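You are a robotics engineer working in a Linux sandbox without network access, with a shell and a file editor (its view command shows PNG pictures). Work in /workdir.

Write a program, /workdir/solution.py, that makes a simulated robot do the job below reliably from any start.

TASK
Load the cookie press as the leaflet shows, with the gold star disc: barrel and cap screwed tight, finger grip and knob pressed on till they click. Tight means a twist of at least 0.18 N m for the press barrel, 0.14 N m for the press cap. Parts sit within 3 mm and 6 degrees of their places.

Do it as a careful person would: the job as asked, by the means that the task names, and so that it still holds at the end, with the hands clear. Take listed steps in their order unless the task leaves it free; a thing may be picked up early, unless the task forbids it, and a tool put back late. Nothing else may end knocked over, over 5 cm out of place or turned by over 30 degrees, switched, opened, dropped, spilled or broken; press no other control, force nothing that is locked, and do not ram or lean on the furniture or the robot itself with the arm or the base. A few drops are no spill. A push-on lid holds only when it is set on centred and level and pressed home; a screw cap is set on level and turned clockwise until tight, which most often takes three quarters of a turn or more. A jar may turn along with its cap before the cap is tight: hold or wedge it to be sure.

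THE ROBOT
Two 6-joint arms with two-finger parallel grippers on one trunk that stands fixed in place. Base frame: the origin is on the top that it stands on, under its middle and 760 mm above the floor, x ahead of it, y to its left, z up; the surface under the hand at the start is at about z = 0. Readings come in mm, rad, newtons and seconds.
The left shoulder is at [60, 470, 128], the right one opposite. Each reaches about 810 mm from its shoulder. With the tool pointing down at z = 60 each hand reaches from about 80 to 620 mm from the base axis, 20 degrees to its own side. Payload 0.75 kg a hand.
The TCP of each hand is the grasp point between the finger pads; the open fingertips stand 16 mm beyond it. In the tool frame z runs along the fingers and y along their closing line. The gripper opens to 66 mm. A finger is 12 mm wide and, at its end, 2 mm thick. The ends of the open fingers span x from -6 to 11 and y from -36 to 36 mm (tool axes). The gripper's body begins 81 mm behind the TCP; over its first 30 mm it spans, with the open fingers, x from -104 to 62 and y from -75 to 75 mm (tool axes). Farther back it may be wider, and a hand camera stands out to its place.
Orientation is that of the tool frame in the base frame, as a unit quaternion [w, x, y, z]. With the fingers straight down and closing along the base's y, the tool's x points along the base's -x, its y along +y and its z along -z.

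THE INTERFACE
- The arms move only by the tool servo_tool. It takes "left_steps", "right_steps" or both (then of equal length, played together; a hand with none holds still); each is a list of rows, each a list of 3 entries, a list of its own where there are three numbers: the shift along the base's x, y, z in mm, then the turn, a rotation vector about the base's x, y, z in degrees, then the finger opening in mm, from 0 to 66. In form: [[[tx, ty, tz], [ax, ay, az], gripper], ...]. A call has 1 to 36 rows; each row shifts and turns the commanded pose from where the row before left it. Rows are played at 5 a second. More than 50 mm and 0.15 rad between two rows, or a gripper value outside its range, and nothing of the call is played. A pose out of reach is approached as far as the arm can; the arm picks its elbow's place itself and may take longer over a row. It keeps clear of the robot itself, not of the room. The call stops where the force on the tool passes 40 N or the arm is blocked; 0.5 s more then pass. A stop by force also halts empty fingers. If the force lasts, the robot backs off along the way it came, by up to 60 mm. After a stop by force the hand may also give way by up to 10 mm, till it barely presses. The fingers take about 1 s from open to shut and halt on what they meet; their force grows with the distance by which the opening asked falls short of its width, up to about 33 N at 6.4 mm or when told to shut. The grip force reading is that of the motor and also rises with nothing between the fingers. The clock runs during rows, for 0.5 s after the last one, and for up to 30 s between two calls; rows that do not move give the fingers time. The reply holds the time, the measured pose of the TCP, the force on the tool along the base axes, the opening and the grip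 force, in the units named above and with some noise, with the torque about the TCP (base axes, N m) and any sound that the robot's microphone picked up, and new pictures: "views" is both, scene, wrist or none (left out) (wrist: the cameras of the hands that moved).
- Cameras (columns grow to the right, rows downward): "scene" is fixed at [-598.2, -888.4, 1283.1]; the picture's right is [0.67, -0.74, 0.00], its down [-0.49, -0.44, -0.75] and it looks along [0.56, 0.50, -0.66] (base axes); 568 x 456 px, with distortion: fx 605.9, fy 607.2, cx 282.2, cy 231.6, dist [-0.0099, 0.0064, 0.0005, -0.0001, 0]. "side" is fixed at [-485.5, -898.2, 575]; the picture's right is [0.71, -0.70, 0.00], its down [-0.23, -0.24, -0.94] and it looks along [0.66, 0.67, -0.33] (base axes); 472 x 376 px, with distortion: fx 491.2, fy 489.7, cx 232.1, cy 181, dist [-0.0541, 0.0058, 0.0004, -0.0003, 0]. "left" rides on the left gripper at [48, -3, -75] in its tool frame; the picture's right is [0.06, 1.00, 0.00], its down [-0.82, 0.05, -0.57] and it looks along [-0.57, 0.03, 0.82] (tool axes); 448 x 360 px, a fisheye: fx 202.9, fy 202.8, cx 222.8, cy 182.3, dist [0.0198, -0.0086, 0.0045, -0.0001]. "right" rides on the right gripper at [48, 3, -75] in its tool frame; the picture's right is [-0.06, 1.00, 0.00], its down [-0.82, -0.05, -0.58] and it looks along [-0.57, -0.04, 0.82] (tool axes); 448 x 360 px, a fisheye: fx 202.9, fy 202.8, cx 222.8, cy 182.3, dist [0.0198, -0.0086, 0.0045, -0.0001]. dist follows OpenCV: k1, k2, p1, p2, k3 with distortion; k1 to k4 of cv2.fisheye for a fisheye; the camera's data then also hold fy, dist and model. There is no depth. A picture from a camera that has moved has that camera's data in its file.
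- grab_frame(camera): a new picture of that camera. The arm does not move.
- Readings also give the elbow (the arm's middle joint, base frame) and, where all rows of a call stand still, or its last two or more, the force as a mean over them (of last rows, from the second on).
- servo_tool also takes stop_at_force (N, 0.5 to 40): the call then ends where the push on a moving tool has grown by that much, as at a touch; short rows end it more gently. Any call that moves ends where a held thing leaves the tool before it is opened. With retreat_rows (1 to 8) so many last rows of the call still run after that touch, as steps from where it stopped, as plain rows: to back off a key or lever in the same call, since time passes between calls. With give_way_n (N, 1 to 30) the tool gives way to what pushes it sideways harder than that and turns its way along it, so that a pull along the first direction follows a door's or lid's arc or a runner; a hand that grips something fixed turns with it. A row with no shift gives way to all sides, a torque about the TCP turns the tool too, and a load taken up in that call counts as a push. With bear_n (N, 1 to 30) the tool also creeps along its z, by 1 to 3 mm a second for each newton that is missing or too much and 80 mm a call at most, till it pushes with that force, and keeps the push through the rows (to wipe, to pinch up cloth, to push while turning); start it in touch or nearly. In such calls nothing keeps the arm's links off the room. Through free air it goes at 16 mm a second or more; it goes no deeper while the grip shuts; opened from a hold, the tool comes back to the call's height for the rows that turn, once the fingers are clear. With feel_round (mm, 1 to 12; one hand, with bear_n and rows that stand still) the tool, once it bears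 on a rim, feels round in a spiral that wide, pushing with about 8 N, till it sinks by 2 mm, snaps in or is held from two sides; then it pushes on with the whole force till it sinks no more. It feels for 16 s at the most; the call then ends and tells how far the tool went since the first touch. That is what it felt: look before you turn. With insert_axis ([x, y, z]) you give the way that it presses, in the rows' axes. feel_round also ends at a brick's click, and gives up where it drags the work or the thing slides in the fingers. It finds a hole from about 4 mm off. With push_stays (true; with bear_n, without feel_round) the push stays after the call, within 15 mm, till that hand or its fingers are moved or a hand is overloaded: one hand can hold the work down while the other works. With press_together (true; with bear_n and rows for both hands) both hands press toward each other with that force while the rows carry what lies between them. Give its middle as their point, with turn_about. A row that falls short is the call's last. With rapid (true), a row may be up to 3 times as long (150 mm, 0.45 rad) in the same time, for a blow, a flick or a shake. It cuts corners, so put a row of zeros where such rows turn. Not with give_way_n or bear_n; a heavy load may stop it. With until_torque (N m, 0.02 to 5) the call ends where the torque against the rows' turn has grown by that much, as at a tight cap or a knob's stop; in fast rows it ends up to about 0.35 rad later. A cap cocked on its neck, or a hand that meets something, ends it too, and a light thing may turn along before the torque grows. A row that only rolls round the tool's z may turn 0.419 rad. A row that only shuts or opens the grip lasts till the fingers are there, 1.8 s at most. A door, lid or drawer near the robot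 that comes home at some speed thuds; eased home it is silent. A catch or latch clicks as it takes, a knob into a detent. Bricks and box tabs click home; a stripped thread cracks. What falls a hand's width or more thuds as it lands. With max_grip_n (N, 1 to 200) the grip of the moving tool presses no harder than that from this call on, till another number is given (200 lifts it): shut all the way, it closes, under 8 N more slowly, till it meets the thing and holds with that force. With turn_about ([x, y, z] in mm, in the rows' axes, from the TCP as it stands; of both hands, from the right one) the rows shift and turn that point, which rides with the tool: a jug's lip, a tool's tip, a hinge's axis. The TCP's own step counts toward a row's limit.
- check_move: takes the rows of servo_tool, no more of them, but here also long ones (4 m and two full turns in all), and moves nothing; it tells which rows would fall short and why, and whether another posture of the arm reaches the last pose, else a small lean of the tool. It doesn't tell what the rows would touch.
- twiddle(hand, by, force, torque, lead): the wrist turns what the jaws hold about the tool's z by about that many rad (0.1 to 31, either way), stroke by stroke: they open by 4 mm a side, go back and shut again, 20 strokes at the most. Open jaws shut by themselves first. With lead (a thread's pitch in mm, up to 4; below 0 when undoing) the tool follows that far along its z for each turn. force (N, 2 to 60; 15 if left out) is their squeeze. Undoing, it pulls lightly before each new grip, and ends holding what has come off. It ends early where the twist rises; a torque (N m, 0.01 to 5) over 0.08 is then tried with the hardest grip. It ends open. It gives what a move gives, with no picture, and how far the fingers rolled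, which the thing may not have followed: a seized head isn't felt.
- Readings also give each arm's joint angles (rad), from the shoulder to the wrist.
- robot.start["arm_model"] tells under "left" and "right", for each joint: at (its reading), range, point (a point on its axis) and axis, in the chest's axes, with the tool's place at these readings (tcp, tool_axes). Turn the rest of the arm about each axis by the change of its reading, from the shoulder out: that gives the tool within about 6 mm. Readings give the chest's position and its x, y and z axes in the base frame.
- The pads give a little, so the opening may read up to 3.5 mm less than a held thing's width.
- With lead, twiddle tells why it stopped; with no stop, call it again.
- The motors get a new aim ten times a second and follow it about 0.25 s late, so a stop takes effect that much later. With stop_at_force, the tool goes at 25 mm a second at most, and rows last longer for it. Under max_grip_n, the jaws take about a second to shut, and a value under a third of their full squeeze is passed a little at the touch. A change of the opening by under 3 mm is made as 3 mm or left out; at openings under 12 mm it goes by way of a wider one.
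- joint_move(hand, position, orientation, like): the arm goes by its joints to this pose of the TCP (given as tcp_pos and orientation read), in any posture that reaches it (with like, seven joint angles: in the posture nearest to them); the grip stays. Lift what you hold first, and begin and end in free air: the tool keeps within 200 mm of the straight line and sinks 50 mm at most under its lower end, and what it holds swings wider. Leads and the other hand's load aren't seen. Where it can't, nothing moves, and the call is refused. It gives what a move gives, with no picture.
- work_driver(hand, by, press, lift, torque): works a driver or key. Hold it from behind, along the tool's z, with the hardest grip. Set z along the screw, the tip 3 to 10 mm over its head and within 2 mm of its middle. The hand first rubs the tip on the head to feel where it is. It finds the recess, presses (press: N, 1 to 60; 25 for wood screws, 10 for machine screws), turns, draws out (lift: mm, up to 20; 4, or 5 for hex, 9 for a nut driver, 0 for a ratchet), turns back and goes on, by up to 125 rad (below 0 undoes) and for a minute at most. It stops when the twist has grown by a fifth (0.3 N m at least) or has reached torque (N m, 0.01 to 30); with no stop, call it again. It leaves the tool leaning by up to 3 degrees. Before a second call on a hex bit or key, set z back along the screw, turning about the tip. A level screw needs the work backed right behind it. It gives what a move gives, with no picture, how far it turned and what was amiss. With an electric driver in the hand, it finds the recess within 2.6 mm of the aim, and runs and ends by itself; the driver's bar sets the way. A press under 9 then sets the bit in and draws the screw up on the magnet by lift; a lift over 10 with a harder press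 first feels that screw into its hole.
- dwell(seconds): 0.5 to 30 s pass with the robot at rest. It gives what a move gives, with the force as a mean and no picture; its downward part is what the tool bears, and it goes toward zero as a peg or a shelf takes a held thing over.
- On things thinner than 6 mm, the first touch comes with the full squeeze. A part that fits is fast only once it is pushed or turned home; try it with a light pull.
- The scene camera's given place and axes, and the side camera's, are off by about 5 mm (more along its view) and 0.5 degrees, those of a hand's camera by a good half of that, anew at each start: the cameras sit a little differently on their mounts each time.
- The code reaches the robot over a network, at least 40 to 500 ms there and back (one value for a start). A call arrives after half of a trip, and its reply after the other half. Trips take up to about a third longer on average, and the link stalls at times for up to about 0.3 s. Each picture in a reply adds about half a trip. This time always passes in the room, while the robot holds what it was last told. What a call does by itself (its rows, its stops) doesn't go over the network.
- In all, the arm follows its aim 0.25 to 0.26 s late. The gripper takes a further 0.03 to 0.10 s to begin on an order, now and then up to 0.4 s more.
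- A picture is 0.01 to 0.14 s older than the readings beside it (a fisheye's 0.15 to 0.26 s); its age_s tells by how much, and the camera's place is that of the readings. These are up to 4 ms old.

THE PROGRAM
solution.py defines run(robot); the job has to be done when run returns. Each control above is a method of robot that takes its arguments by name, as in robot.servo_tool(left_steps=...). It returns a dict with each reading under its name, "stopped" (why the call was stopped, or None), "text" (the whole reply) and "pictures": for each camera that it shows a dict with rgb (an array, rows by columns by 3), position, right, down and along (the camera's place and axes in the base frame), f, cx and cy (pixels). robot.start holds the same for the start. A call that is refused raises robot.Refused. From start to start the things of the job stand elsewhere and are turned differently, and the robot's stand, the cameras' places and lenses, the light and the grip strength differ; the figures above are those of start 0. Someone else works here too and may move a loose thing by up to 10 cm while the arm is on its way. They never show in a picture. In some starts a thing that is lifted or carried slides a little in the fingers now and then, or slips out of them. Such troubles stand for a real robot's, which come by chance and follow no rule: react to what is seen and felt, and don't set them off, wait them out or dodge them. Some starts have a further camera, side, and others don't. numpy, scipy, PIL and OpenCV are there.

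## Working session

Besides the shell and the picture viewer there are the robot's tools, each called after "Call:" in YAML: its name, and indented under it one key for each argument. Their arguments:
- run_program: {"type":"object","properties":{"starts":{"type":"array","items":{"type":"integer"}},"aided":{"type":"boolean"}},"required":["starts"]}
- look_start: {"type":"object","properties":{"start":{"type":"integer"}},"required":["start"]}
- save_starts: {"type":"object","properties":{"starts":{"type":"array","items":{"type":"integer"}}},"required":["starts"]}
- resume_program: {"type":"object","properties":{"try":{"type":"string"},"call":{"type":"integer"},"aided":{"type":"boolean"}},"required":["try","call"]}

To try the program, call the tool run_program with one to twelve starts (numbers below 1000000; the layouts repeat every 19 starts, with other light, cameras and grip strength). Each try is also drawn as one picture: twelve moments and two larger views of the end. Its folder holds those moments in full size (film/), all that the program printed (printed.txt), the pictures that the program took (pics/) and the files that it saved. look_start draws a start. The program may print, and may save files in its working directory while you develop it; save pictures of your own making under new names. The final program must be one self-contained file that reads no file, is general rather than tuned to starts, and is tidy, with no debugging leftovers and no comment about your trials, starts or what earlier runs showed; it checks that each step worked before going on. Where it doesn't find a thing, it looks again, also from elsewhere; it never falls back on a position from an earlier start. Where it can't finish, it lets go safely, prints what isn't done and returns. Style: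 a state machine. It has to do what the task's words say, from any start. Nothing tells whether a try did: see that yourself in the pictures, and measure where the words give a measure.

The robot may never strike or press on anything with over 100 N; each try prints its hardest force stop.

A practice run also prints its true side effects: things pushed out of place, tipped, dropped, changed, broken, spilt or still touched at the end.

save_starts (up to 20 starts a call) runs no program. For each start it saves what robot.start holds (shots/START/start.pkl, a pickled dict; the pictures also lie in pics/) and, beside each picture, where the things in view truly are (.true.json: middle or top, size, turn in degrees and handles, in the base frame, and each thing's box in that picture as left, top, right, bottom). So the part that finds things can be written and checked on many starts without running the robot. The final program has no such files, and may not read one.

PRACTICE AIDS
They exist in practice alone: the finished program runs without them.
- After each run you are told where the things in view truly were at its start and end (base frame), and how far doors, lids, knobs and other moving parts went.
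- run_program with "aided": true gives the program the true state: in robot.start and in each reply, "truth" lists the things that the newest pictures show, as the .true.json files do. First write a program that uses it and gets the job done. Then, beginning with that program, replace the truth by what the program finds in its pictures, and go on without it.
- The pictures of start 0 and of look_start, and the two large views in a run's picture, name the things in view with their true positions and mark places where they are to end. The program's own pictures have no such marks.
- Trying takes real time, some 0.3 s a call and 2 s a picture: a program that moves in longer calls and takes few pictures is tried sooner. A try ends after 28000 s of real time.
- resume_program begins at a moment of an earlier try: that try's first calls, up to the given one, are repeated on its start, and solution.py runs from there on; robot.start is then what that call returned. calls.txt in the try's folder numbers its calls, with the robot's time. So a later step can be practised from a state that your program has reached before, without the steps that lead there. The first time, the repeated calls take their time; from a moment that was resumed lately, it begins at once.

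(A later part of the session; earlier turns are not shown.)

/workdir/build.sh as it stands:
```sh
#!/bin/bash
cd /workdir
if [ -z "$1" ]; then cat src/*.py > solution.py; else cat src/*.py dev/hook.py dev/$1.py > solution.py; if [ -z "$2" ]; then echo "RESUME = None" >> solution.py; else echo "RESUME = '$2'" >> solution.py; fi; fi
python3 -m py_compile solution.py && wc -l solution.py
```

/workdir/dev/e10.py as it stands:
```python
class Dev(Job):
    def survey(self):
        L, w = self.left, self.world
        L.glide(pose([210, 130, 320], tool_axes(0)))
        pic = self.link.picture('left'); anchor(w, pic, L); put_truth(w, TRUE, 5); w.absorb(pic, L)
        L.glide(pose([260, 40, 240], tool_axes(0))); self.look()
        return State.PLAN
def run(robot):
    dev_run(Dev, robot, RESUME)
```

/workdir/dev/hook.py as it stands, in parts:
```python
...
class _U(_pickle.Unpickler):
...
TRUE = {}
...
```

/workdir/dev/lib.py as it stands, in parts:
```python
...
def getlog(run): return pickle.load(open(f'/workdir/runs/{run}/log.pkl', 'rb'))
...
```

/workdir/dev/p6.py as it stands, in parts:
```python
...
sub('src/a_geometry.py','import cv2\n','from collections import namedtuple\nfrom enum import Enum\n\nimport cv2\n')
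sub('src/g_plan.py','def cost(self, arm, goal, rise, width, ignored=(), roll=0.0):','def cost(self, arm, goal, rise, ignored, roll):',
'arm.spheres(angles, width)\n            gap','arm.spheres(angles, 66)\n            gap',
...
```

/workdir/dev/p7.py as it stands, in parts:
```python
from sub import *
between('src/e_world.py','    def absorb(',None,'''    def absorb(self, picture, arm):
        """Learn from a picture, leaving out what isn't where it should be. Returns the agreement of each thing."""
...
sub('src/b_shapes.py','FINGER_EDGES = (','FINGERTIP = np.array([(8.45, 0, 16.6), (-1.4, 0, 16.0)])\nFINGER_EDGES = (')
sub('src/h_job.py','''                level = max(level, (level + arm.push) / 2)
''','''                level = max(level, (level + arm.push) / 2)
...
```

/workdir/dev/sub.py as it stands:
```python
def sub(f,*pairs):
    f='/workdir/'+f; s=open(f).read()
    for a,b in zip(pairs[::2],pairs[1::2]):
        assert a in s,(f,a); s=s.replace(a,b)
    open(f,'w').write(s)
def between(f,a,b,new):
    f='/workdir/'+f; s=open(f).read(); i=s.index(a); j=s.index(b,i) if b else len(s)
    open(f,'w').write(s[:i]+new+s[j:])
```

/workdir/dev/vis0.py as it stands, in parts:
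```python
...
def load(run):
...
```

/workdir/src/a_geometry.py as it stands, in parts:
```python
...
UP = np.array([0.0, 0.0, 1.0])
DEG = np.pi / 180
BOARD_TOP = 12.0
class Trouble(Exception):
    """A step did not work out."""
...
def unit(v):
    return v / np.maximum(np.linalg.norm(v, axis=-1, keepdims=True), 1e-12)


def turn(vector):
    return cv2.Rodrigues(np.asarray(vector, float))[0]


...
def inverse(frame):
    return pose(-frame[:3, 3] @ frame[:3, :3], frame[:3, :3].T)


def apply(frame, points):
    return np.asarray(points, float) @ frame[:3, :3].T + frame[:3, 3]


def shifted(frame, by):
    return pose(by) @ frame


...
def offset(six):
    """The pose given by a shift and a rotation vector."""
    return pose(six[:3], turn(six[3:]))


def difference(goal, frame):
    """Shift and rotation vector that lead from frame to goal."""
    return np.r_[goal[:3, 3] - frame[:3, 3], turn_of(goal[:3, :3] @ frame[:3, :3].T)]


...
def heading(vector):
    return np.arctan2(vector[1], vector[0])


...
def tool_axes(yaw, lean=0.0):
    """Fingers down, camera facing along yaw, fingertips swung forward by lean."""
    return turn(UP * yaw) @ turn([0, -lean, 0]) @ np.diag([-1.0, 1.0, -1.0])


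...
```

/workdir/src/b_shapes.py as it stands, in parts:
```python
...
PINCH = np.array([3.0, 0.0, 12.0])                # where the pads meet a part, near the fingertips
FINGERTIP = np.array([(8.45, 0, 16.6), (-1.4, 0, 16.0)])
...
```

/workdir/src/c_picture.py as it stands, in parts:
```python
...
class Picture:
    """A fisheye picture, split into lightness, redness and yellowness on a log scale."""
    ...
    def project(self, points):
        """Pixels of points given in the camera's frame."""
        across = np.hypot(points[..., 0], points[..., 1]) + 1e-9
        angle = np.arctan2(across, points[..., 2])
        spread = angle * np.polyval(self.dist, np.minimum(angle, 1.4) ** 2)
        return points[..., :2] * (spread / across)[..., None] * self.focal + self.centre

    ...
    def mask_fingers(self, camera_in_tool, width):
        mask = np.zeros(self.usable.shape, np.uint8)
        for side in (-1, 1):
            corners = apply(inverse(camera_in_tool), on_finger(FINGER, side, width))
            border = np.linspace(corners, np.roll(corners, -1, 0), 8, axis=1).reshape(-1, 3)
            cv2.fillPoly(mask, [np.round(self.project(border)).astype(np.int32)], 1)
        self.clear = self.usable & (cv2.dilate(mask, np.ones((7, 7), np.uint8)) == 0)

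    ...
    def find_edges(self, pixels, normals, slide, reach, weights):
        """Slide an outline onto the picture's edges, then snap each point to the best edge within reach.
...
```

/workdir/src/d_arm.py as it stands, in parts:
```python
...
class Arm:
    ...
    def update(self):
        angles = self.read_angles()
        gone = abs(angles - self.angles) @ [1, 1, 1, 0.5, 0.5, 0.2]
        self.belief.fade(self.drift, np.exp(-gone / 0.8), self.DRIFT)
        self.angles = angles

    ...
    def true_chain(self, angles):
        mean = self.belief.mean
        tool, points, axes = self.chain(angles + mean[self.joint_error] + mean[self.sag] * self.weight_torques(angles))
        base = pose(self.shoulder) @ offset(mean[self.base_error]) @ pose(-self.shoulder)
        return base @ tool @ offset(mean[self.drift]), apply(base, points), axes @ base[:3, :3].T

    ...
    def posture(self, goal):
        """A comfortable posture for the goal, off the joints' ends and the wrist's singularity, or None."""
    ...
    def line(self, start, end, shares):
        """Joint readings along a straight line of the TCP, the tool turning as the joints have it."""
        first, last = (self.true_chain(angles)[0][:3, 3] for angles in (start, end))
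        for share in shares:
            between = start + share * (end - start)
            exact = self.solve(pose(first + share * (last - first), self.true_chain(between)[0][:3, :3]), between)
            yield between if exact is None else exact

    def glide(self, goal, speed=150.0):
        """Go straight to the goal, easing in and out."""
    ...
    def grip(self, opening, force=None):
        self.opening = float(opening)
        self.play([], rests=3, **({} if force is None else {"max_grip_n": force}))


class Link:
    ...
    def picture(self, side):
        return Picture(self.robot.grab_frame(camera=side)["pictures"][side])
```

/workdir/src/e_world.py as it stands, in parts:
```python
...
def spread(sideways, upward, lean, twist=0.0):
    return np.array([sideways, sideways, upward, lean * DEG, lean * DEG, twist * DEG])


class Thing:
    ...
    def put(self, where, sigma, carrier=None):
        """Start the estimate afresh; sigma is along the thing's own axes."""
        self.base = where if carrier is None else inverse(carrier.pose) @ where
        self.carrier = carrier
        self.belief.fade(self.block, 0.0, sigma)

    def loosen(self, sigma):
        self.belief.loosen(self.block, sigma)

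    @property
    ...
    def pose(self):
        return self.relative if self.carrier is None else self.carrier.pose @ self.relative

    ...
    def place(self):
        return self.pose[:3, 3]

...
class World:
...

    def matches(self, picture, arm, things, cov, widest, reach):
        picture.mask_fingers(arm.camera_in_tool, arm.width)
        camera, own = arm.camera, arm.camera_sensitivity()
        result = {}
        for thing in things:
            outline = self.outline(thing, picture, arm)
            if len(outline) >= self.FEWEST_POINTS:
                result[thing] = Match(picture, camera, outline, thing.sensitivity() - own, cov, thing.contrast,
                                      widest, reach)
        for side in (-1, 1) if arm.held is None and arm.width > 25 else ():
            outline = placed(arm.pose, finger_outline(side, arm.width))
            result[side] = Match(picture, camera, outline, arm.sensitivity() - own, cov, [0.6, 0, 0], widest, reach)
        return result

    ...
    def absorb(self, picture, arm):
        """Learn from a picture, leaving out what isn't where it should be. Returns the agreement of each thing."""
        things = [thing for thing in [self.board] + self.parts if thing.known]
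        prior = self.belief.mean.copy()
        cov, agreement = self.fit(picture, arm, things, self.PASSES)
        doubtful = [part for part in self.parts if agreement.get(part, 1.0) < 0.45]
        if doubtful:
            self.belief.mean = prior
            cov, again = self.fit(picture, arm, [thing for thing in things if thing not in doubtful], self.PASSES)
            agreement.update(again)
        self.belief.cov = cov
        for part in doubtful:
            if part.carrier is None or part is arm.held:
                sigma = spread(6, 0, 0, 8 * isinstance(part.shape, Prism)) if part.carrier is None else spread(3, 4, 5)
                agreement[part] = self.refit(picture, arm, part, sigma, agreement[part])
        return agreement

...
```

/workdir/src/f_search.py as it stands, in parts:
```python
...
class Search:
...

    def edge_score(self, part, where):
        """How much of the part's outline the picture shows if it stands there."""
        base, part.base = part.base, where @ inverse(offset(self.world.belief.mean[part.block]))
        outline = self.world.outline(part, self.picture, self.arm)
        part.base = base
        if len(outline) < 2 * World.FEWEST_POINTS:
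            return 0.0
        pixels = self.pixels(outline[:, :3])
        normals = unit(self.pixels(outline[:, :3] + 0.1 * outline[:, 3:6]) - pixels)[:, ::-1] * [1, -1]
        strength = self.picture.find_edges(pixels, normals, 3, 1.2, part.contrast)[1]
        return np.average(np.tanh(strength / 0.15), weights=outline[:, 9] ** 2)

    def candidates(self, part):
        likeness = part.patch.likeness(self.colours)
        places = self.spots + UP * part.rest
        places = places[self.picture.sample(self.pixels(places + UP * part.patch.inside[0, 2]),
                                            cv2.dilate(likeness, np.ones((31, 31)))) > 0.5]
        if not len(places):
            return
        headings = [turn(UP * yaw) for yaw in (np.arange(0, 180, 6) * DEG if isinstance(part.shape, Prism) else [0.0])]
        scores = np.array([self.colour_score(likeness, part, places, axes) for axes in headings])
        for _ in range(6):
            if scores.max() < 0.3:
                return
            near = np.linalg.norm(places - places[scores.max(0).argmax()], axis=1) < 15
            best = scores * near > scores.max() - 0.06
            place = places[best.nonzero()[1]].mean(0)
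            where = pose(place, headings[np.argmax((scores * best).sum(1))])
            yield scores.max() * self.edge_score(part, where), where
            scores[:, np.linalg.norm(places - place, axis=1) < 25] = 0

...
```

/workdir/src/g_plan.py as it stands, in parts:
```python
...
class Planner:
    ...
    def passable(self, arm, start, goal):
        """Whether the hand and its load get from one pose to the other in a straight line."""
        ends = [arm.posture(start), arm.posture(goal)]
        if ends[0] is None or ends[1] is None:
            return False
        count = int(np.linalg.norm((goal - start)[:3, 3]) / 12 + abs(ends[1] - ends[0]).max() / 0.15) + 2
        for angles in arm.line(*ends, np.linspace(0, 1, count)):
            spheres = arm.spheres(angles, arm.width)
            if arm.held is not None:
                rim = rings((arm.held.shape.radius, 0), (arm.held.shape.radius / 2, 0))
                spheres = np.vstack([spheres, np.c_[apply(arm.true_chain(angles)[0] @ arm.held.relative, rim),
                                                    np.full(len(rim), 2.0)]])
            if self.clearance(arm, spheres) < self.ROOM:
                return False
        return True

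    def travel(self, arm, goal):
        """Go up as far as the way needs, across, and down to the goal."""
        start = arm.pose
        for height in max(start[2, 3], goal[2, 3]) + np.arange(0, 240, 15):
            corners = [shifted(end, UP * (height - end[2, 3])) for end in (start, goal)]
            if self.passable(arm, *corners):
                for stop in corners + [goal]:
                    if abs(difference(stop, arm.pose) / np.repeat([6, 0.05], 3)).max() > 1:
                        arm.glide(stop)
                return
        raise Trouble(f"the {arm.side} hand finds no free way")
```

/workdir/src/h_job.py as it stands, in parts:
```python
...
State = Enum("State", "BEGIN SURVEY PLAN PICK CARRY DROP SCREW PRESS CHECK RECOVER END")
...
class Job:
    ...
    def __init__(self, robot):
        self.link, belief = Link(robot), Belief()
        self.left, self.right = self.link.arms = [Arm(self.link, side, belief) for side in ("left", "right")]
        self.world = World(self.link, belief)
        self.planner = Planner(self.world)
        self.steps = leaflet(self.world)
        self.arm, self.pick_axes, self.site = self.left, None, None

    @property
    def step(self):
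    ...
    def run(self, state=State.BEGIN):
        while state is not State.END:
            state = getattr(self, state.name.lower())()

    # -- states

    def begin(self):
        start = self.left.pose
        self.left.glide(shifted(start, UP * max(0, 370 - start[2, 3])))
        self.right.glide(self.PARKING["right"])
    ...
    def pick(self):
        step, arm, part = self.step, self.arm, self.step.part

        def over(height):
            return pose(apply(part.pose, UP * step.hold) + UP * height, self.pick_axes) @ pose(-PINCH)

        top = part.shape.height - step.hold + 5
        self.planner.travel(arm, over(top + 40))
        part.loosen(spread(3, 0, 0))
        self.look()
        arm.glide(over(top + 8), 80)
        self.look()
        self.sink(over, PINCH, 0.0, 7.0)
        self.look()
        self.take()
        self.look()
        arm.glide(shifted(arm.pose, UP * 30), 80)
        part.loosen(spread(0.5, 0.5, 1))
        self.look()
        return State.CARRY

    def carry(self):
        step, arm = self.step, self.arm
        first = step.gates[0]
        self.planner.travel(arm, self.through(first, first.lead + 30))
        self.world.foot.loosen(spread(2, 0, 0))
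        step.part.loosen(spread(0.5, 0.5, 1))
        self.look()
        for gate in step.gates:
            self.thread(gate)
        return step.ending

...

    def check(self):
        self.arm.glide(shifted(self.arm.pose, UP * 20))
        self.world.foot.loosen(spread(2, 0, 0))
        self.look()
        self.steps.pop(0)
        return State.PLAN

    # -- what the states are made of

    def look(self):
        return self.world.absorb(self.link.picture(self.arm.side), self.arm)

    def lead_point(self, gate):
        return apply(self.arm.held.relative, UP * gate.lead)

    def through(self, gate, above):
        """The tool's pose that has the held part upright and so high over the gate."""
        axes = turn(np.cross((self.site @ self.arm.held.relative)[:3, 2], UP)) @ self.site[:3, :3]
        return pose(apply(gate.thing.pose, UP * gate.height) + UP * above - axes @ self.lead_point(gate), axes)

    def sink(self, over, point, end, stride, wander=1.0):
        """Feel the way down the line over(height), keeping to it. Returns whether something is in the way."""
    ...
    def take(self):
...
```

```bash
cd /workdir/runs/013_start3; awk '/== CARRY barrel/{f=1} f' dbg.txt | cut -c1-190 | head -70
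```

```text
== CARRY barrel t 81 call 58 cpu 13
59 l   glide [264 163 137] [-0.5 0.2 -0.3] yaw -60 lean 1 F [-0.5 0.4 0.9] Tz -0.02 w 50.4   
60 l   glide [192 46 138] [0.3 -0.6 -1.0] yaw 84 lean 0 F [-1.0 5.5 -0.2] Tz -0.05 w 50.2   
61 look barrel [191.3 42.9 70.0] t0.2 a0.32 (true [189 50 11] y57 t3) foot [192.0 44.9 12.0] t0.0 a0.24 (true [174 -4 12] y-101 t0) LOW foot 0.24 LOW barrel 0.32 rel [2.6 0.1 67.8 0.1 0.1]
62 l   glide [192 42 137] [0.3 6.2 -14.3] yaw 84 lean 0 F [0.5 -0.2 19.1] Tz 0.03 w 50.2   
63 look barrel [192.3 36.7 69.2] t2.1 a0.39 (true [189 48 11] y56 t5) foot [192.0 44.9 12.0] t0.0 a0.19 (true [174 -4 12] y-101 t0) LOW foot 0.19 rel [2.6 0.1 67.8 0.2 0.1]
64 l   creep z 66.7 [-0.7 -0.0 2.0] F [-0.4 1.2 16.2] Tz 0.04 w 50.2   
65 look barrel [192.8 44.7 66.7] t0.7 a0.34 (true [190 52 12] y55 t2) foot [192.3 45.2 12.0] t0.0 a0.31 (true [174 -4 12] y-101 t0) LOW foot 0.31 LOW barrel 0.34 rel [2.6 0.1 67.8 0.2 0.1]
66 l   creep z 65.6 [-1.3 -0.4 0.8] F [0.6 1.4 15.5] Tz 0.01 w 50.1   
67 l   glide [194 49 129] [-1.3 -0.5 -9.8] yaw 84 lean 0 F [-0.6 4.6 26.0] Tz 0.08 w 49.8   
68 look barrel [194.0 44.6 60.8] t1.2 a0.33 (true [191 52 12] y50 t1) foot [193.7 45.0 12.0] t0.0 a0.28 (true [174 -4 12] y-101 t0) LOW foot 0.28 LOW barrel 0.33 rel [2.6 0.1 67.8 0.1 0.1]
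69 l   creep z 57.1 [-0.7 -0.2 0.7] F [-1.8 7.0 23.6] Tz 0.01 w 49.8   
70 look barrel [194.4 45.2 57.1] t1.0 a0.37 (true [191 53 12] y50 t0) foot [194.1 45.0 12.0] t0.0 a0.41 (true [174 -4 12] y-101 t0) rel [2.6 0.0 67.8 0.2 0.1]
71 l   creep z 56.7 [-0.3 -0.1 -1.0] F [-0.9 4.2 24.7] Tz 0.00 w 49.8   
72 l   glide [195 48 117] [-0.0 -0.3 1.3] yaw 84 lean 0 F [-1.7 6.7 20.9] Tz -0.04 w 49.8   
73 look barrel [194.2 45.3 49.6] t0.2 a0.44 (true [191 53 12] y50 t0) foot [194.9 44.7 12.0] t0.0 a0.37 (true [174 -4 12] y-101 t0) rel [2.6 0.0 67.8 0.2 0.1]
74 l   creep z 46.1 [1.0 -0.5 0.6] F [-1.0 5.6 21.9] Tz 0.01 w 49.8   
75 look barrel [193.9 45.3 46.1] t0.3 a0.44 (true [191 53 12] y50 t0) foot [194.8 44.8 12.0] t0.0 a0.27 (true [174 -4 12] y-101 t0) LOW foot 0.27 rel [2.6 0.0 67.8 0.2 0.1]
76 l   creep z 41.3 [1.2 -0.1 4.5] F [-1.5 6.1 17.5] Tz -0.01 w 49.8   
77 l   glide [195 47 109] [0.9 0.5 9.7] yaw 84 lean 0 F [0.8 -3.7 6.2] Tz -0.08 w 49.8   
78 look barrel [193.7 45.1 41.2] t0.8 a0.44 (true [192 53 12] y50 t0) foot [194.7 44.5 12.0] t0.0 a0.32 (true [174 -4 12] y-101 t0) LOW foot 0.32 rel [2.6 0.0 67.8 0.2 0.1]
79 look barrel [193.7 45.1 41.2] t0.8 a0.43 (true [191 53 12] y50 t0) foot [194.7 44.5 12.0] t0.0 a0.23 (true [174 -4 12] y-101 t0) LOW foot 0.23 rel [2.6 0.0 67.8 0.2 0.1]
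80 l   creep z 41.3 [1.1 -1.2 -0.3] F [-0.8 1.5 4.1] Tz -0.01 w 49.8   
81 l   creep z 41.2 [1.0 -1.1 -0.2] F [-1.0 -0.1 5.0] Tz 0.01 w 49.8   
82 l   creep z 41.2 [1.0 -1.0 -0.3] F [-1.6 0.9 4.0] Tz 0.06 w 49.8   
83 l   creep z 41.2 [1.0 -1.0 -0.3] F [-1.9 2.7 3.9] Tz 0.07 w 49.8   
84 l   creep z 41.2 [1.0 -1.0 -0.3] F [-3.9 5.2 3.7] Tz 0.00 w 49.8   
85 l   creep z 41.2 [0.4 1.8 -0.3] F [-0.7 0.8 10.5] Tz -0.04 w 49.8   
86 l   glide [195 51 109] [0.3 -3.7 9.8] yaw 84 lean 0 F [0.6 -1.5 -0.6] Tz 0.01 w 49.8   
87 look barrel [193.8 49.7 41.2] t1.7 a0.41 (true [192 57 12] y50 t1) foot [194.1 49.1 12.0] t0.0 a0.27 (true [174 -4 12] y-101 t0) LOW foot 0.27 rel [2.6 0.0 67.8 0.2 0.1]
88 look barrel [193.8 49.7 41.3] t1.7 a0.35 (true [192 57 12] y50 t1) foot [193.9 49.2 12.0] t0.0 a0.21 (true [174 -4 12] y-101 t0) LOW foot 0.21 rel [2.6 0.0 67.8 0.2 0.2]
89 l   creep z 41.2 [0.2 -1.2 -1.2] F [0.4 -4.1 5.1] Tz 0.00 w 49.8   
90 l   creep z 41.1 [0.5 -0.8 -0.2] F [-0.1 -3.6 6.0] Tz 0.02 w 49.8   
91 l   creep z 41.1 [0.4 -0.6 -0.2] F [0.9 -2.7 6.1] Tz 0.10 w 49.8   
92 l   glide [194 54 113] [0.5 -1.7 5.8] yaw 84 lean 0 F [0.4 -4.0 -0.2] Tz -0.05 w 49.8   
93 look barrel [192.8 51.7 45.2] t0.9 a0.40 (true [190 60 16] y50 t1) foot [193.7 49.5 12.0] t0.0 a0.29 (true [174 -4 12] y-101 t0) LOW foot 0.29 LOW star 0.33 rel [2.6 0.0 67.8 0.2 0.1]
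94 l   creep z 45.5 [-0.0 1.3 -0.8] F [1.3 -4.8 0.8] Tz -0.02 w 49.8   
95 l   creep z 41.7 [0.8 -2.2 1.3] F [0.9 -7.1 -0.8] Tz 0.00 w 49.8   
96 look barrel [192.9 51.6 41.7] t0.6 a0.40 (true [191 60 12] y50 t1) foot [193.9 49.3 12.0] t0.0 a0.26 (true [174 -4 12] y-101 t0) LOW foot 0.26 rel [2.6 0.0 67.8 0.2 0.1]
97 l   creep z 41.0 [0.6 -0.9 0.4] F [1.2 -7.0 0.2] Tz 0.01 w 49.8   
98 l   creep z 41.1 [0.1 0.4 -0.3] F [1.9 -7.1 -0.5] Tz -0.01 w 49.8   
99 l   creep z 40.9 [-0.6 0.6 -1.1] F [1.9 -7.0 1.5] Tz 0.00 w 49.8   
100 l   creep z 40.9 [-0.6 0.1 -0.3] F [1.5 -7.2 0.6] Tz -0.01 w 49.8   
101 l   creep z 41.0 [-0.6 0.1 -0.3] F [1.3 -5.2 0.2] Tz -0.01 w 49.8   
102 l   creep z 41.0 [-0.6 0.1 -0.3] F [1.7 -5.8 0.0] Tz -0.04 w 49.8   
103 l   creep z 41.0 [-0.5 0.1 -0.3] F [2.0 -6.4 -0.3] Tz -0.03 w 49.8   
104 l   creep z 41.1 [-0.4 0.2 -1.5] F [2.8 -7.1 1.1] Tz 0.01 w 49.8   
105 l   creep z 41.1 [-0.3 0.4 -1.3] F [0.2 -5.0 3.0] Tz 0.00 w 49.8   
106 l   creep z 41.1 [-0.3 0.4 -1.3] F [1.7 -4.7 2.0] Tz -0.02 w 49.8   
107 l   creep z 41.1 [-0.2 1.2 -1.3] F [1.2 -5.0 4.6] Tz -0.02 w 49.8   
108 l   creep z 41.1 [1.2 -0.3 -0.2] F [2.0 -1.4 -0.2] Tz 0.02 w 49.8   
109 l   creep z 41.0 [1.3 -0.4 -0.1] F [1.8 -6.0 4.7] Tz 0.06 w 49.8   
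110 l   creep z 41.0 [1.3 -0.4 -0.3] F [1.3 -4.9 4.2] Tz 0.02 w 49.8   
111 l   creep z 41.0 [1.3 -0.4 -0.3] F [0.0 -1.7 2.0] Tz 0.02 w 49.8   
112 l   creep z 41.0 [1.3 -0.4 -0.3] F [1.2 -1.8 1.2] Tz 0.02 w 49.8   
113 l   creep z 41.0 [1.3 -0.4 -0.3] F [-0.7 -0.3 1.5] Tz -0.01 w 49.8   
114 l   creep z 41.0 [0.7 0.4 -0.3] F [0.1 -2.2 5.3] Tz -0.02 w 49.8   
115 l   creep z 41.0 [0.8 0.4 -0.3] F [0.8 -1.5 5.0] Tz -0.08 w 49.8   
116 l   creep z 40.9 [0.5 0.7 -0.2] F [-2.2 -3.0 3.7] Tz -0.03 w 49.8   
117 l   creep z 40.7 [0.6 0.8 -0.1] F [-0.4 -3.9 6.3] Tz -0.03 w 49.8   
118 l   glide [195 51 121] [-1.1 1.0 -2.3] yaw 84 lean 0 F [-1.2 4.8 1.1] Tz -0.03 w 49.8   
119 look barrel [195.1 47.8 53.3] t0.7 a0.41 (true [193 57 24] y50 t1) foot [193.9 49.4 12.0] t0.0 a0.16 (true [174 -4 12] y-101 t0) LOW foot 0.16 rel [2.6 0.0 67.8 0.2 0.2]
120 l   creep z 53.6 [-1.4 -1.0 -0.9] F [0.0 4.8 0.3] Tz 0.00 w 49.8   
121 l   creep z 53.2 [-1.0 -0.6 -0.2] F [-0.9 5.0 0.1] Tz -0.02 w 49.8   
122 l   creep z 52.2 [0.2 1.2 -1.9] F [-0.4 1.9 1.3] Tz 0.00 w 49.8   
123 l   creep z 48.3 [1.2 1.3 0.9] F [-0.5 1.4 0.8] Tz -0.05 w 49.8   
124 l   creep z 48.2 [1.2 1.3 -0.5] F [-0.9 2.1 -0.4] Tz -0.01 w 49.8   
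125 l   creep z 46.3 [0.5 -1.5 1.2] F [-1.4 4.5 0.3] Tz 0.02 w 49.8   
126 l   creep z 45.9 [0.1 -0.4 -0.2] F [-1.4 2.7 0.1] Tz -0.03 w 49.8   
127 l   creep z 45.0 [-0.5 0.9 -2.0] F [-1.4 1.9 -0.6] Tz -0.01 w 49.8   
```

View /workdir/runs/013_start3/film.png

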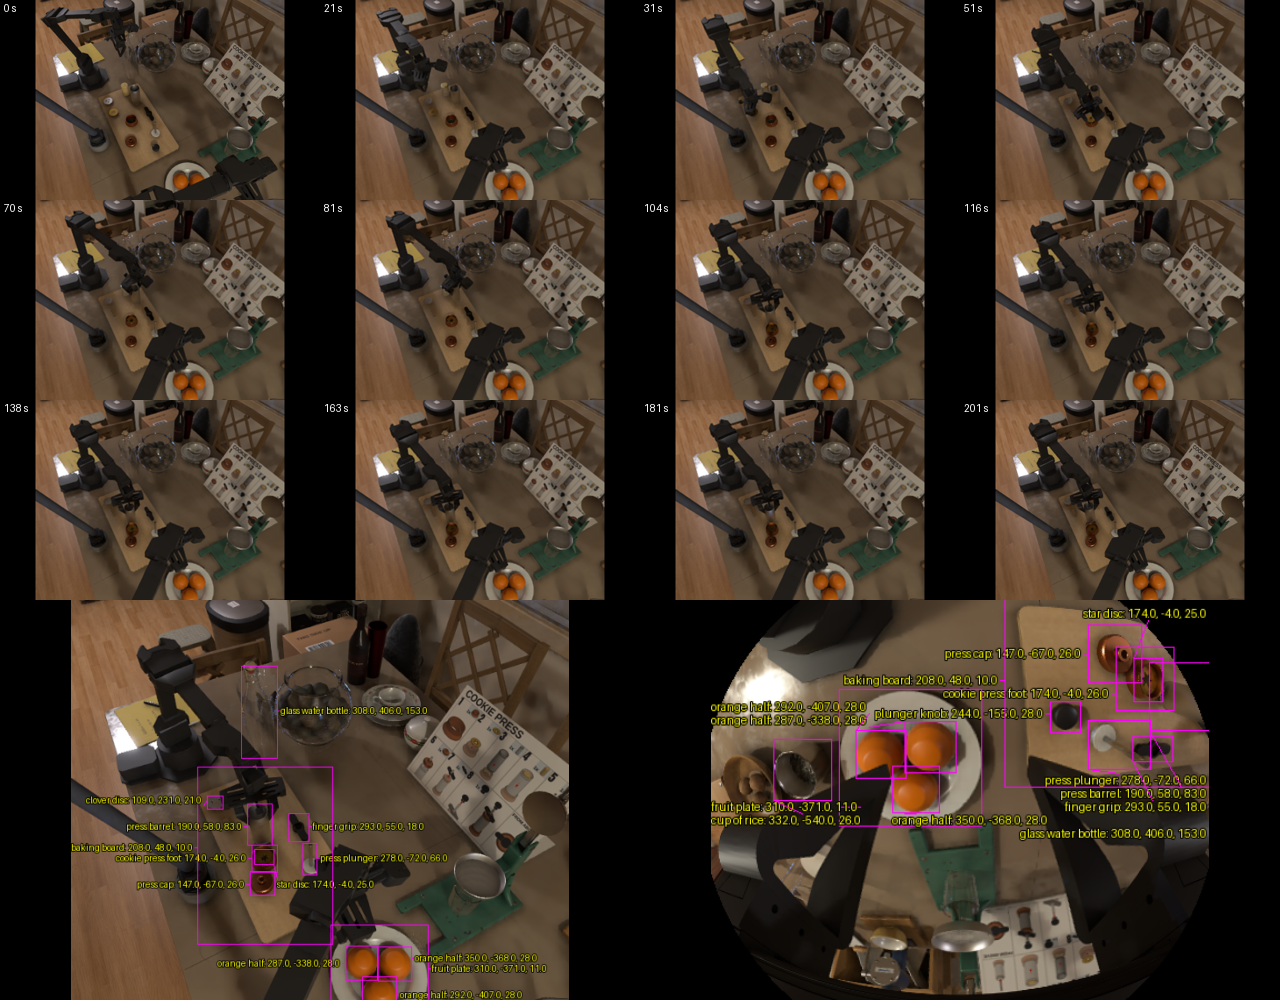

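```bash
cd /workdir/runs/013_start3; awk '/== PICK barrel/{f=1} /== CARRY barrel/{f=0} f' dbg.txt | cut -c1-230 | tail -12; python3 - <<'E'
import pickle,cv2,numpy as np
log=pickle.load(open('log.pkl','rb'))
ims=[]
for i in range(50,64):
    n,k,r=log[i]
    T={t['name']:t for t in r.get('truth',[])}
    print(i,n,r.get('time'),r.get('stopped'),r.get('left_gripper_width'),r.get('left_gripper_force'),{a:b for a,b in k.items() if 'steps' not in a},[(T[x]['centre'],T[x]['tilt']) for x in('press barrel','cookie press foot') if x in T])
    if n=='grab_frame': ims.append(r['pictures']['left']['rgb'][...,::-1])
cv2.imwrite('/workdir/v/a.png',np.vstack([np.hstack(ims[:3]),np.hstack((ims[3:]+ims)[:3])]))
E
```

```text
47 l   creep z 105.6 [-0.4 -0.2 0.4] F [-0.3 -0.1 1.8] Tz -0.01 w 65.4   
48 l   creep z 98.9 [-0.3 -0.0 -0.4] F [0.0 -0.1 1.7] Tz -0.02 w 65.4   
49 l   creep z 92.3 [0.7 -0.3 -0.4] F [0.1 0.1 1.6] Tz 0.04 w 65.4   
50 l   creep z 85.7 [0.5 -0.3 -0.4] F [0.6 -0.1 2.0] Tz 0.04 w 65.4   
51 l   creep z 78.0 [-0.4 -0.5 0.7] F [0.0 0.2 2.6] Tz 0.05 w 65.4   
52 l   creep z 71.3 [0.7 -0.2 -0.3] F [0.7 -0.3 1.3] Tz 0.02 w 65.4   
53 l   creep z 69.6 [-0.0 -0.3 0.4] F [0.5 -0.4 1.7] Tz 0.06 w 65.4   
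54 look barrel [261.7 164.4 12.0] t0.0 a0.76 (true [259 168 12] y-85 t0) 
55 l   grip 0 200 force 28.6 F [0.3 -0.4 2.6] Tz 0.02 w 50.4   
56 look barrel [261.6 164.8 12.2] t0.1 a0.77 (true [259 168 12] y-85 t0) foot [191.5 42.5 12.0] t0.0 a-1.00 (true [188 47 12] y-85 t0) rel [2.7 -0.0 67.8 0.1 0.0]
57 l   glide [263 163 107] [-0.0 -1.1 2.5] yaw -60 lean 0 F [-0.4 -1.0 -5.3] Tz 0.02 w 50.4   
58 look barrel [261.3 166.4 39.7] t0.6 a0.76 (true [259 169 39] y-86 t0) foot [191.5 42.5 12.0] t0.0 a1.00 (true [188 47 12] y-85 t0) rel [2.6 0.1 67.8 0.2 0.1]
50 servo_tool 73.3 None 65.4 0.0 {} [([259.0, 168.0, 70.0], 0), ([188.0, 47.0, 26.0], 0)]
51 servo_tool 74.4 None 65.4 0.1 {} [([259.0, 168.0, 70.0], 0), ([188.0, 47.0, 26.0], 0)]
52 servo_tool 75.4 None 65.4 0.0 {} [([259.0, 168.0, 70.0], 0), ([188.0, 47.0, 26.0], 0)]
53 servo_tool 76.5 None 65.4 0.0 {} [([259.0, 168.0, 70.0], 0), ([188.0, 47.0, 26.0], 0)]
54 grab_frame None None None None {'camera': 'left'} [([259.0, 168.0, 70.0], 0), ([188.0, 47.0, 26.0], 0)]
55 servo_tool 78.7 None 50.4 28.6 {'max_grip_n': 200} [([259.0, 168.0, 70.0], 0), ([188.0, 47.0, 26.0], 0)]
56 grab_frame None None None None {'camera': 'left'} [([259.0, 168.0, 70.0], 0), ([188.0, 47.0, 26.0], 0)]
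57 servo_tool 81.0 None 50.4 29.0 {} [([259.0, 169.0, 97.0], 0), ([188.0, 47.0, 26.0], 0)]
58 grab_frame None None None None {'camera': 'left'} [([259.0, 169.0, 97.0], 0), ([188.0, 47.0, 26.0], 0)]
59 servo_tool 83.4 None 50.4 29.0 {} [([259.0, 169.0, 70.0], 0), ([188.0, 47.0, 26.0], 0)]
60 servo_tool 91.2 None 50.2 28.6 {} [([189.0, 50.0, 71.0], 3), ([174.0, -4.0, 26.0], 0)]
61 grab_frame None None None None {'camera': 'left'} [([189.0, 50.0, 71.0], 3), ([174.0, -4.0, 26.0], 0)]
62 servo_tool 93.6 None 50.2 28.5 {} [([189.0, 48.0, 71.0], 5), ([174.0, -4.0, 26.0], 0)]
63 grab_frame None None None None {'camera': 'left'} [([189.0, 48.0, 71.0], 5), ([174.0, -4.0, 26.0], 0)]
```

View /workdir/v/a.png

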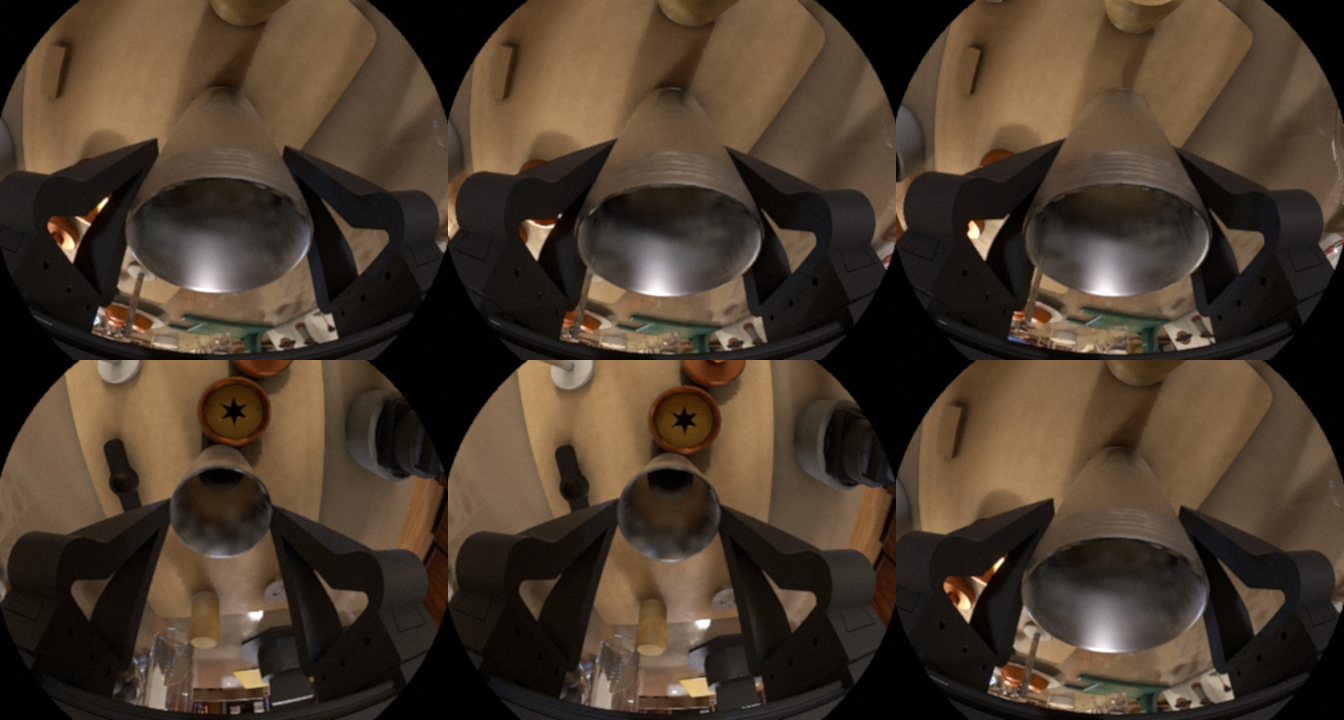

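```bash
cd /workdir; python3 - <<'E'
import sys; sys.path.insert(0,'dev')
from sub import *
# world: outline support, load tracking
sub('src/e_world.py','''    def matches(self, picture, arm, things, cov, widest, reach):
''','''    def support(self, part, where, picture, arm, slide=3):
        """How much of the part's outline the picture shows if it is there."""
        base, part.base = part.base, part.base_for(where)
        outline = self.outline(part, picture, arm)
        part.base = base
        if len(outline) < 2 * self.FEWEST_POINTS:
            return 0.0
        pixels, ahead = (picture.project(apply(inverse(arm.camera), outline[:, :3] + step * outline[:, 3:6]))
                         for step in (0, 0.1))
        strength = picture.find_edges(pixels, unit(ahead - pixels)[:, ::-1] * [1, -1], slide, 1.2, part.contrast)[1]
        return np.average(np.tanh(strength / 0.15), weights=outline[:, 9] ** 2)

    def track_slide(self, picture, arm):
        """Follow a held part that has slid down between the fingers."""
        part = arm.held
        picture.mask_fingers(arm.camera_in_tool, arm.width)
        left = apply(part.pose, UP * part.shape.height)[2] - apply(arm.pose, FINGERTIP)[:, 2].min()
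        places = [shifted(part.pose, -UP * slide) for slide in np.arange(0, max(left, 0) + 3, 1.5)]
        support = [self.support(part, where, picture, arm, 2) for where in places]
        if max(support) > support[0] + 0.12:
            part.put(places[np.argmax(support)], spread(1.5, 1.5, 3, 3 * isinstance(part.shape, Prism)), arm)

    def matches(self, picture, arm, things, cov, widest, reach):
''','''        things = [thing for thing in [self.board] + self.parts if thing.known]
        prior = self.belief.mean.copy()
''','''        if arm.held is not None:
            self.track_slide(picture, arm)
        things = [thing for thing in [self.board] + self.parts if thing.known]
        prior = self.belief.mean.copy()
''','''    def loosen(self, sigma):
        self.belief.loosen(self.block, sigma)
''','''    def base_for(self, where):
        relative = where if self.carrier is None else inverse(self.carrier.pose) @ where
        return relative @ inverse(offset(self.belief.mean[self.block]))

    def loosen(self, sigma):
        self.belief.loosen(self.block, sigma)
''')
between('src/f_search.py','    def edge_score(','    def candidates(','')
sub('src/f_search.py','self.edge_score(part, where)','self.world.support(part, where, self.picture, self.arm)')
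between('src/g_plan.py','    def travel(',None,'''    def route(self, arm, goal, longest_leg):
        """Stops on a way that goes up as far as it needs, across, and down to the goal."""
        start = arm.pose
        for height in max(start[2, 3], goal[2, 3]) + np.arange(0, 240, 15):
            up, over = (shifted(end, UP * (height - end[2, 3])) for end in (start, goal))
            if self.passable(arm, up, over):
                legs = int(np.linalg.norm((over - up)[:3, 3]) / longest_leg) + 1
                midway = arm.line(arm.posture(up), arm.posture(over), np.arange(1, legs) / legs)
                return [up] + [arm.true_chain(angles)[0] for angles in midway] + [over, goal]
        raise Trouble(f"the {arm.side} hand finds no free way")


''')
sub('src/h_job.py','self.planner.travel(arm, ','self.travel(','''            state = getattr(self, state.name.lower())()
''','''            try:
                state = getattr(self, state.name.lower())()
            except Trouble as trouble:
                print(trouble)
                self.troubles += 1
                state = State.RECOVER if self.troubles < 4 else State.END
''','''self.left, None, None
''','''self.left, None, None
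        self.home, self.troubles = None, 0
''','''    # -- what the states are made of

    def look(self):
        return self.world.absorb(self.link.picture(self.arm.side), self.arm)
''','''    def recover(self):
        arm = self.arm
        if arm.held is not None:
            self.put_down()
        arm.grip(66)
        arm.glide(shifted(arm.pose, UP * max(0, 200 - arm.pose[2, 3])))
        return State.SURVEY

    # -- what the states are made of

    def look(self):
        return self.world.absorb(self.link.picture(self.arm.side), self.arm)

    def watch_load(self):
        """Make sure that the part is still in the fingers, about where they took it."""
        arm, part = self.arm, self.arm.held
        if arm.width < self.step.width - 6:
            arm.held = part.base = part.carrier = None
            raise Trouble(f"the {part.name} fell out of the fingers")
        part.loosen(spread(0.5, 0.5, 1))
        self.look()
        if apply(inverse(part.relative), PINCH)[2] > self.step.hold + 12:
            raise Trouble(f"the {part.name} slid in the fingers")

    def travel(self, goal, watchful=True):
        arm, watchful = self.arm, watchful and self.arm.held is not None
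        for stop in self.planner.route(arm, goal, 70 if watchful else np.inf):
            if abs(difference(stop, arm.pose) / np.repeat([6, 0.05], 3)).max() > 1:
                arm.glide(stop)
                if watchful:
                    self.watch_load()

    def put_down(self):
        """Stand the held part on the board: on the spot if it touches it, else where it came from."""
        arm, part = self.arm, self.arm.held
        if part.place[2] > BOARD_TOP + 6:
            point = part.relative[:3, 3]
            axes = turn(np.cross(pose(axes=self.pick_axes)[:3, :3] @ part.relative[:3, 2], UP)) @ self.pick_axes

            def over(height):
                return pose(self.home + UP * height - axes @ point, axes)

            self.travel(over(15), watchful=False)
            self.sink(over, point, -6, 2.0, 3.0)
        arm.grip(66)
        arm.held = None
        part.put(pose(np.r_[part.place[:2], part.rest], turn(UP * heading(part.pose[:3, 0]))),
                 spread(3, 0.1, 0.05, 5 * isinstance(part.shape, Prism)))
''','''        self.take()
        self.look()
        arm.glide(shifted(arm.pose, UP * 30), 80)
        part.loosen(spread(0.5, 0.5, 1))
        self.look()
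''','''        self.home = part.place
        self.take()
        self.look()
        arm.glide(shifted(arm.pose, UP * 30), 80)
        self.watch_load()
''','''        self.world.foot.loosen(spread(2, 0, 0))
        step.part.loosen(spread(0.5, 0.5, 1))
        self.look()
        for gate''','''        self.world.foot.loosen(spread(2, 0, 0))
        self.watch_load()
        for gate''','''        step, arm = self.step, self.arm
        first = step.gates[0]''','''        step = self.step
        first = step.gates[0]''','''        self.steps.pop(0)
''','''        self.steps.pop(0)
        self.troubles = 0
''')
sub('dev/e10.py','''        L, w = self.left, self.world
''','''        L, w = self.left, self.world
        if w.board.known:
            self.travel(pose([210, 130, 320], tool_axes(0))); self.link.picture('left')
            for k, t in TRUE.items():
                th = getattr(w, k)
                if k != 'board' and th.carrier is None and t['tilt'] < 5: th.put(pose([t['centre'][0], t['centre'][1], t['foot_top_z'][0]], turn(UP*t['yaw']*DEG)), spread(5, .1, .05, 3*(k == 'grip')))
            self.look(); return State.PLAN
''')
E
./build.sh e10; cat > dev/t21.py <<'E'
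from lib import *
log=getlog('013_start3')
import pickle as _p
exec(open('/workdir/dev/hook.py').read())
u=_U(open('/workdir/runs/013_start3/ck/58_CARRY.pkl','rb')); u.robot=None; job,st,T=u.load()
w,link,arm=job.world,job.link,job.left
for i in (58,61):
    if i==61: link.reading=log[60][2]; arm.update()
    p=Picture(log[i][2]['pictures']['left']); p.mask_fingers(arm.camera_in_tool,arm.width)
    t=_time.time(); print(np.array([w.support(arm.held,shifted(arm.held.pose,-UP*s),p,arm,2) for s in np.arange(0,66,1.5)]),_time.time()-t)
E
cd dev; python3 t21.py
```

```text
1509 solution.pyTraceback (most recent call last):
  File "/workdir/dev/t21.py", line 5, in <module>
    u=_U(open('/workdir/runs/013_start3/ck/58_CARRY.pkl','rb')); u.robot=None; job,st,T=u.load()
                                                                                        ~~~~~~^^
  File "<string>", line 26, in persistent_load
KeyError: 'Dev'
```

Call:
run_program:
  starts: [3]
  aided: true

```text
start 3: the program ran to its end; ended at 351 s after 219 calls; force stops 1, the hardest at 41 N; side effects: press dough is still touched; picture: runs/014_start3/film.png
truly, at the start (base frame, mm): cookie press foot middle [188.0, 47.0, 26.0], turned -85.0 degrees; star disc middle [116.0, 141.0, 21.0], turned -85.0 degrees; dough log middle [222.0, 250.0, 51.0], turned -85.0 degrees; press plunger middle [278.0, -72.0, 66.0], turned -85.0 degrees; press barrel middle [259.0, 168.0, 70.0], turned -85.0 degrees; press cap middle [147.0, -67.0, 26.0], turned -85.0 degrees; finger grip middle [293.0, 55.0, 18.0], turned -85.0 degrees; plunger knob middle [244.0, -155.0, 28.0], turned -85.0 degrees; wire bail middle [308.0, 406.0, 299.0], turned to 0.0 degrees (shut 0.0, open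 115.0); bottle stopper middle [308.0, 406.0, 305.0], turned 24.0 degrees; glass water bottle middle [308.0, 406.0, 153.0], turned 24.0 degrees; orange half middle [350.0, -368.0, 28.0], turned 4.0 degrees; cup of rice middle [332.0, -540.0, 26.0], turned 4.0 degrees; orange half middle [292.0, -407.0, 28.0], turned 4.0 degrees; cream jug middle [498.0, -618.0, 73.0], turned -156.0 degrees; fruit plate middle [310.0, -371.0, 11.0], turned 4.0 degrees
truly, at the end (base frame, mm): cookie press foot middle [184.0, 39.0, 26.0], turned 142.0 degrees; star disc middle [184.0, 38.0, 25.0], turned 93.0 degrees; dough log middle [223.0, 251.0, 51.0], turned -87.0 degrees; press plunger middle [278.0, -72.0, 66.0], turned -85.0 degrees; press barrel middle [184.0, 39.0, 83.0], turned -78.0 degrees; press cap middle [147.0, -67.0, 26.0], turned -85.0 degrees; finger grip middle [293.0, 55.0, 18.0], turned -85.0 degrees; plunger knob middle [244.0, -155.0, 28.0], turned -85.0 degrees; clover disc middle [109.0, 231.0, 21.0], turned -85.0 degrees; glass water bottle middle [308.0, 406.0, 153.0], turned 24.0 degrees; baking board middle [208.0, 48.0, 10.0], turned -85.0 degrees; orange half middle [287.0, -338.0, 28.0], turned 4.0 degrees; orange half middle [292.0, -407.0, 28.0], turned 4.0 degrees; fruit plate middle [310.0, -371.0, 11.0], turned 4.0 degrees; orange half middle [350.0, -368.0, 28.0], turned 4.0 degrees; wire bail middle [308.0, 406.0, 299.0], turned to 0.0 degrees (shut 0.0, open 115.0)
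truly, parts that move: wire bail turns from 0 (shut) to 115 (open) degrees: 0 at the start, 0 to 0 on the way, 0 at the end
the fingers missed the dough
the fingers missed the dough
the fingers missed the dough
the fingers missed the dough
```

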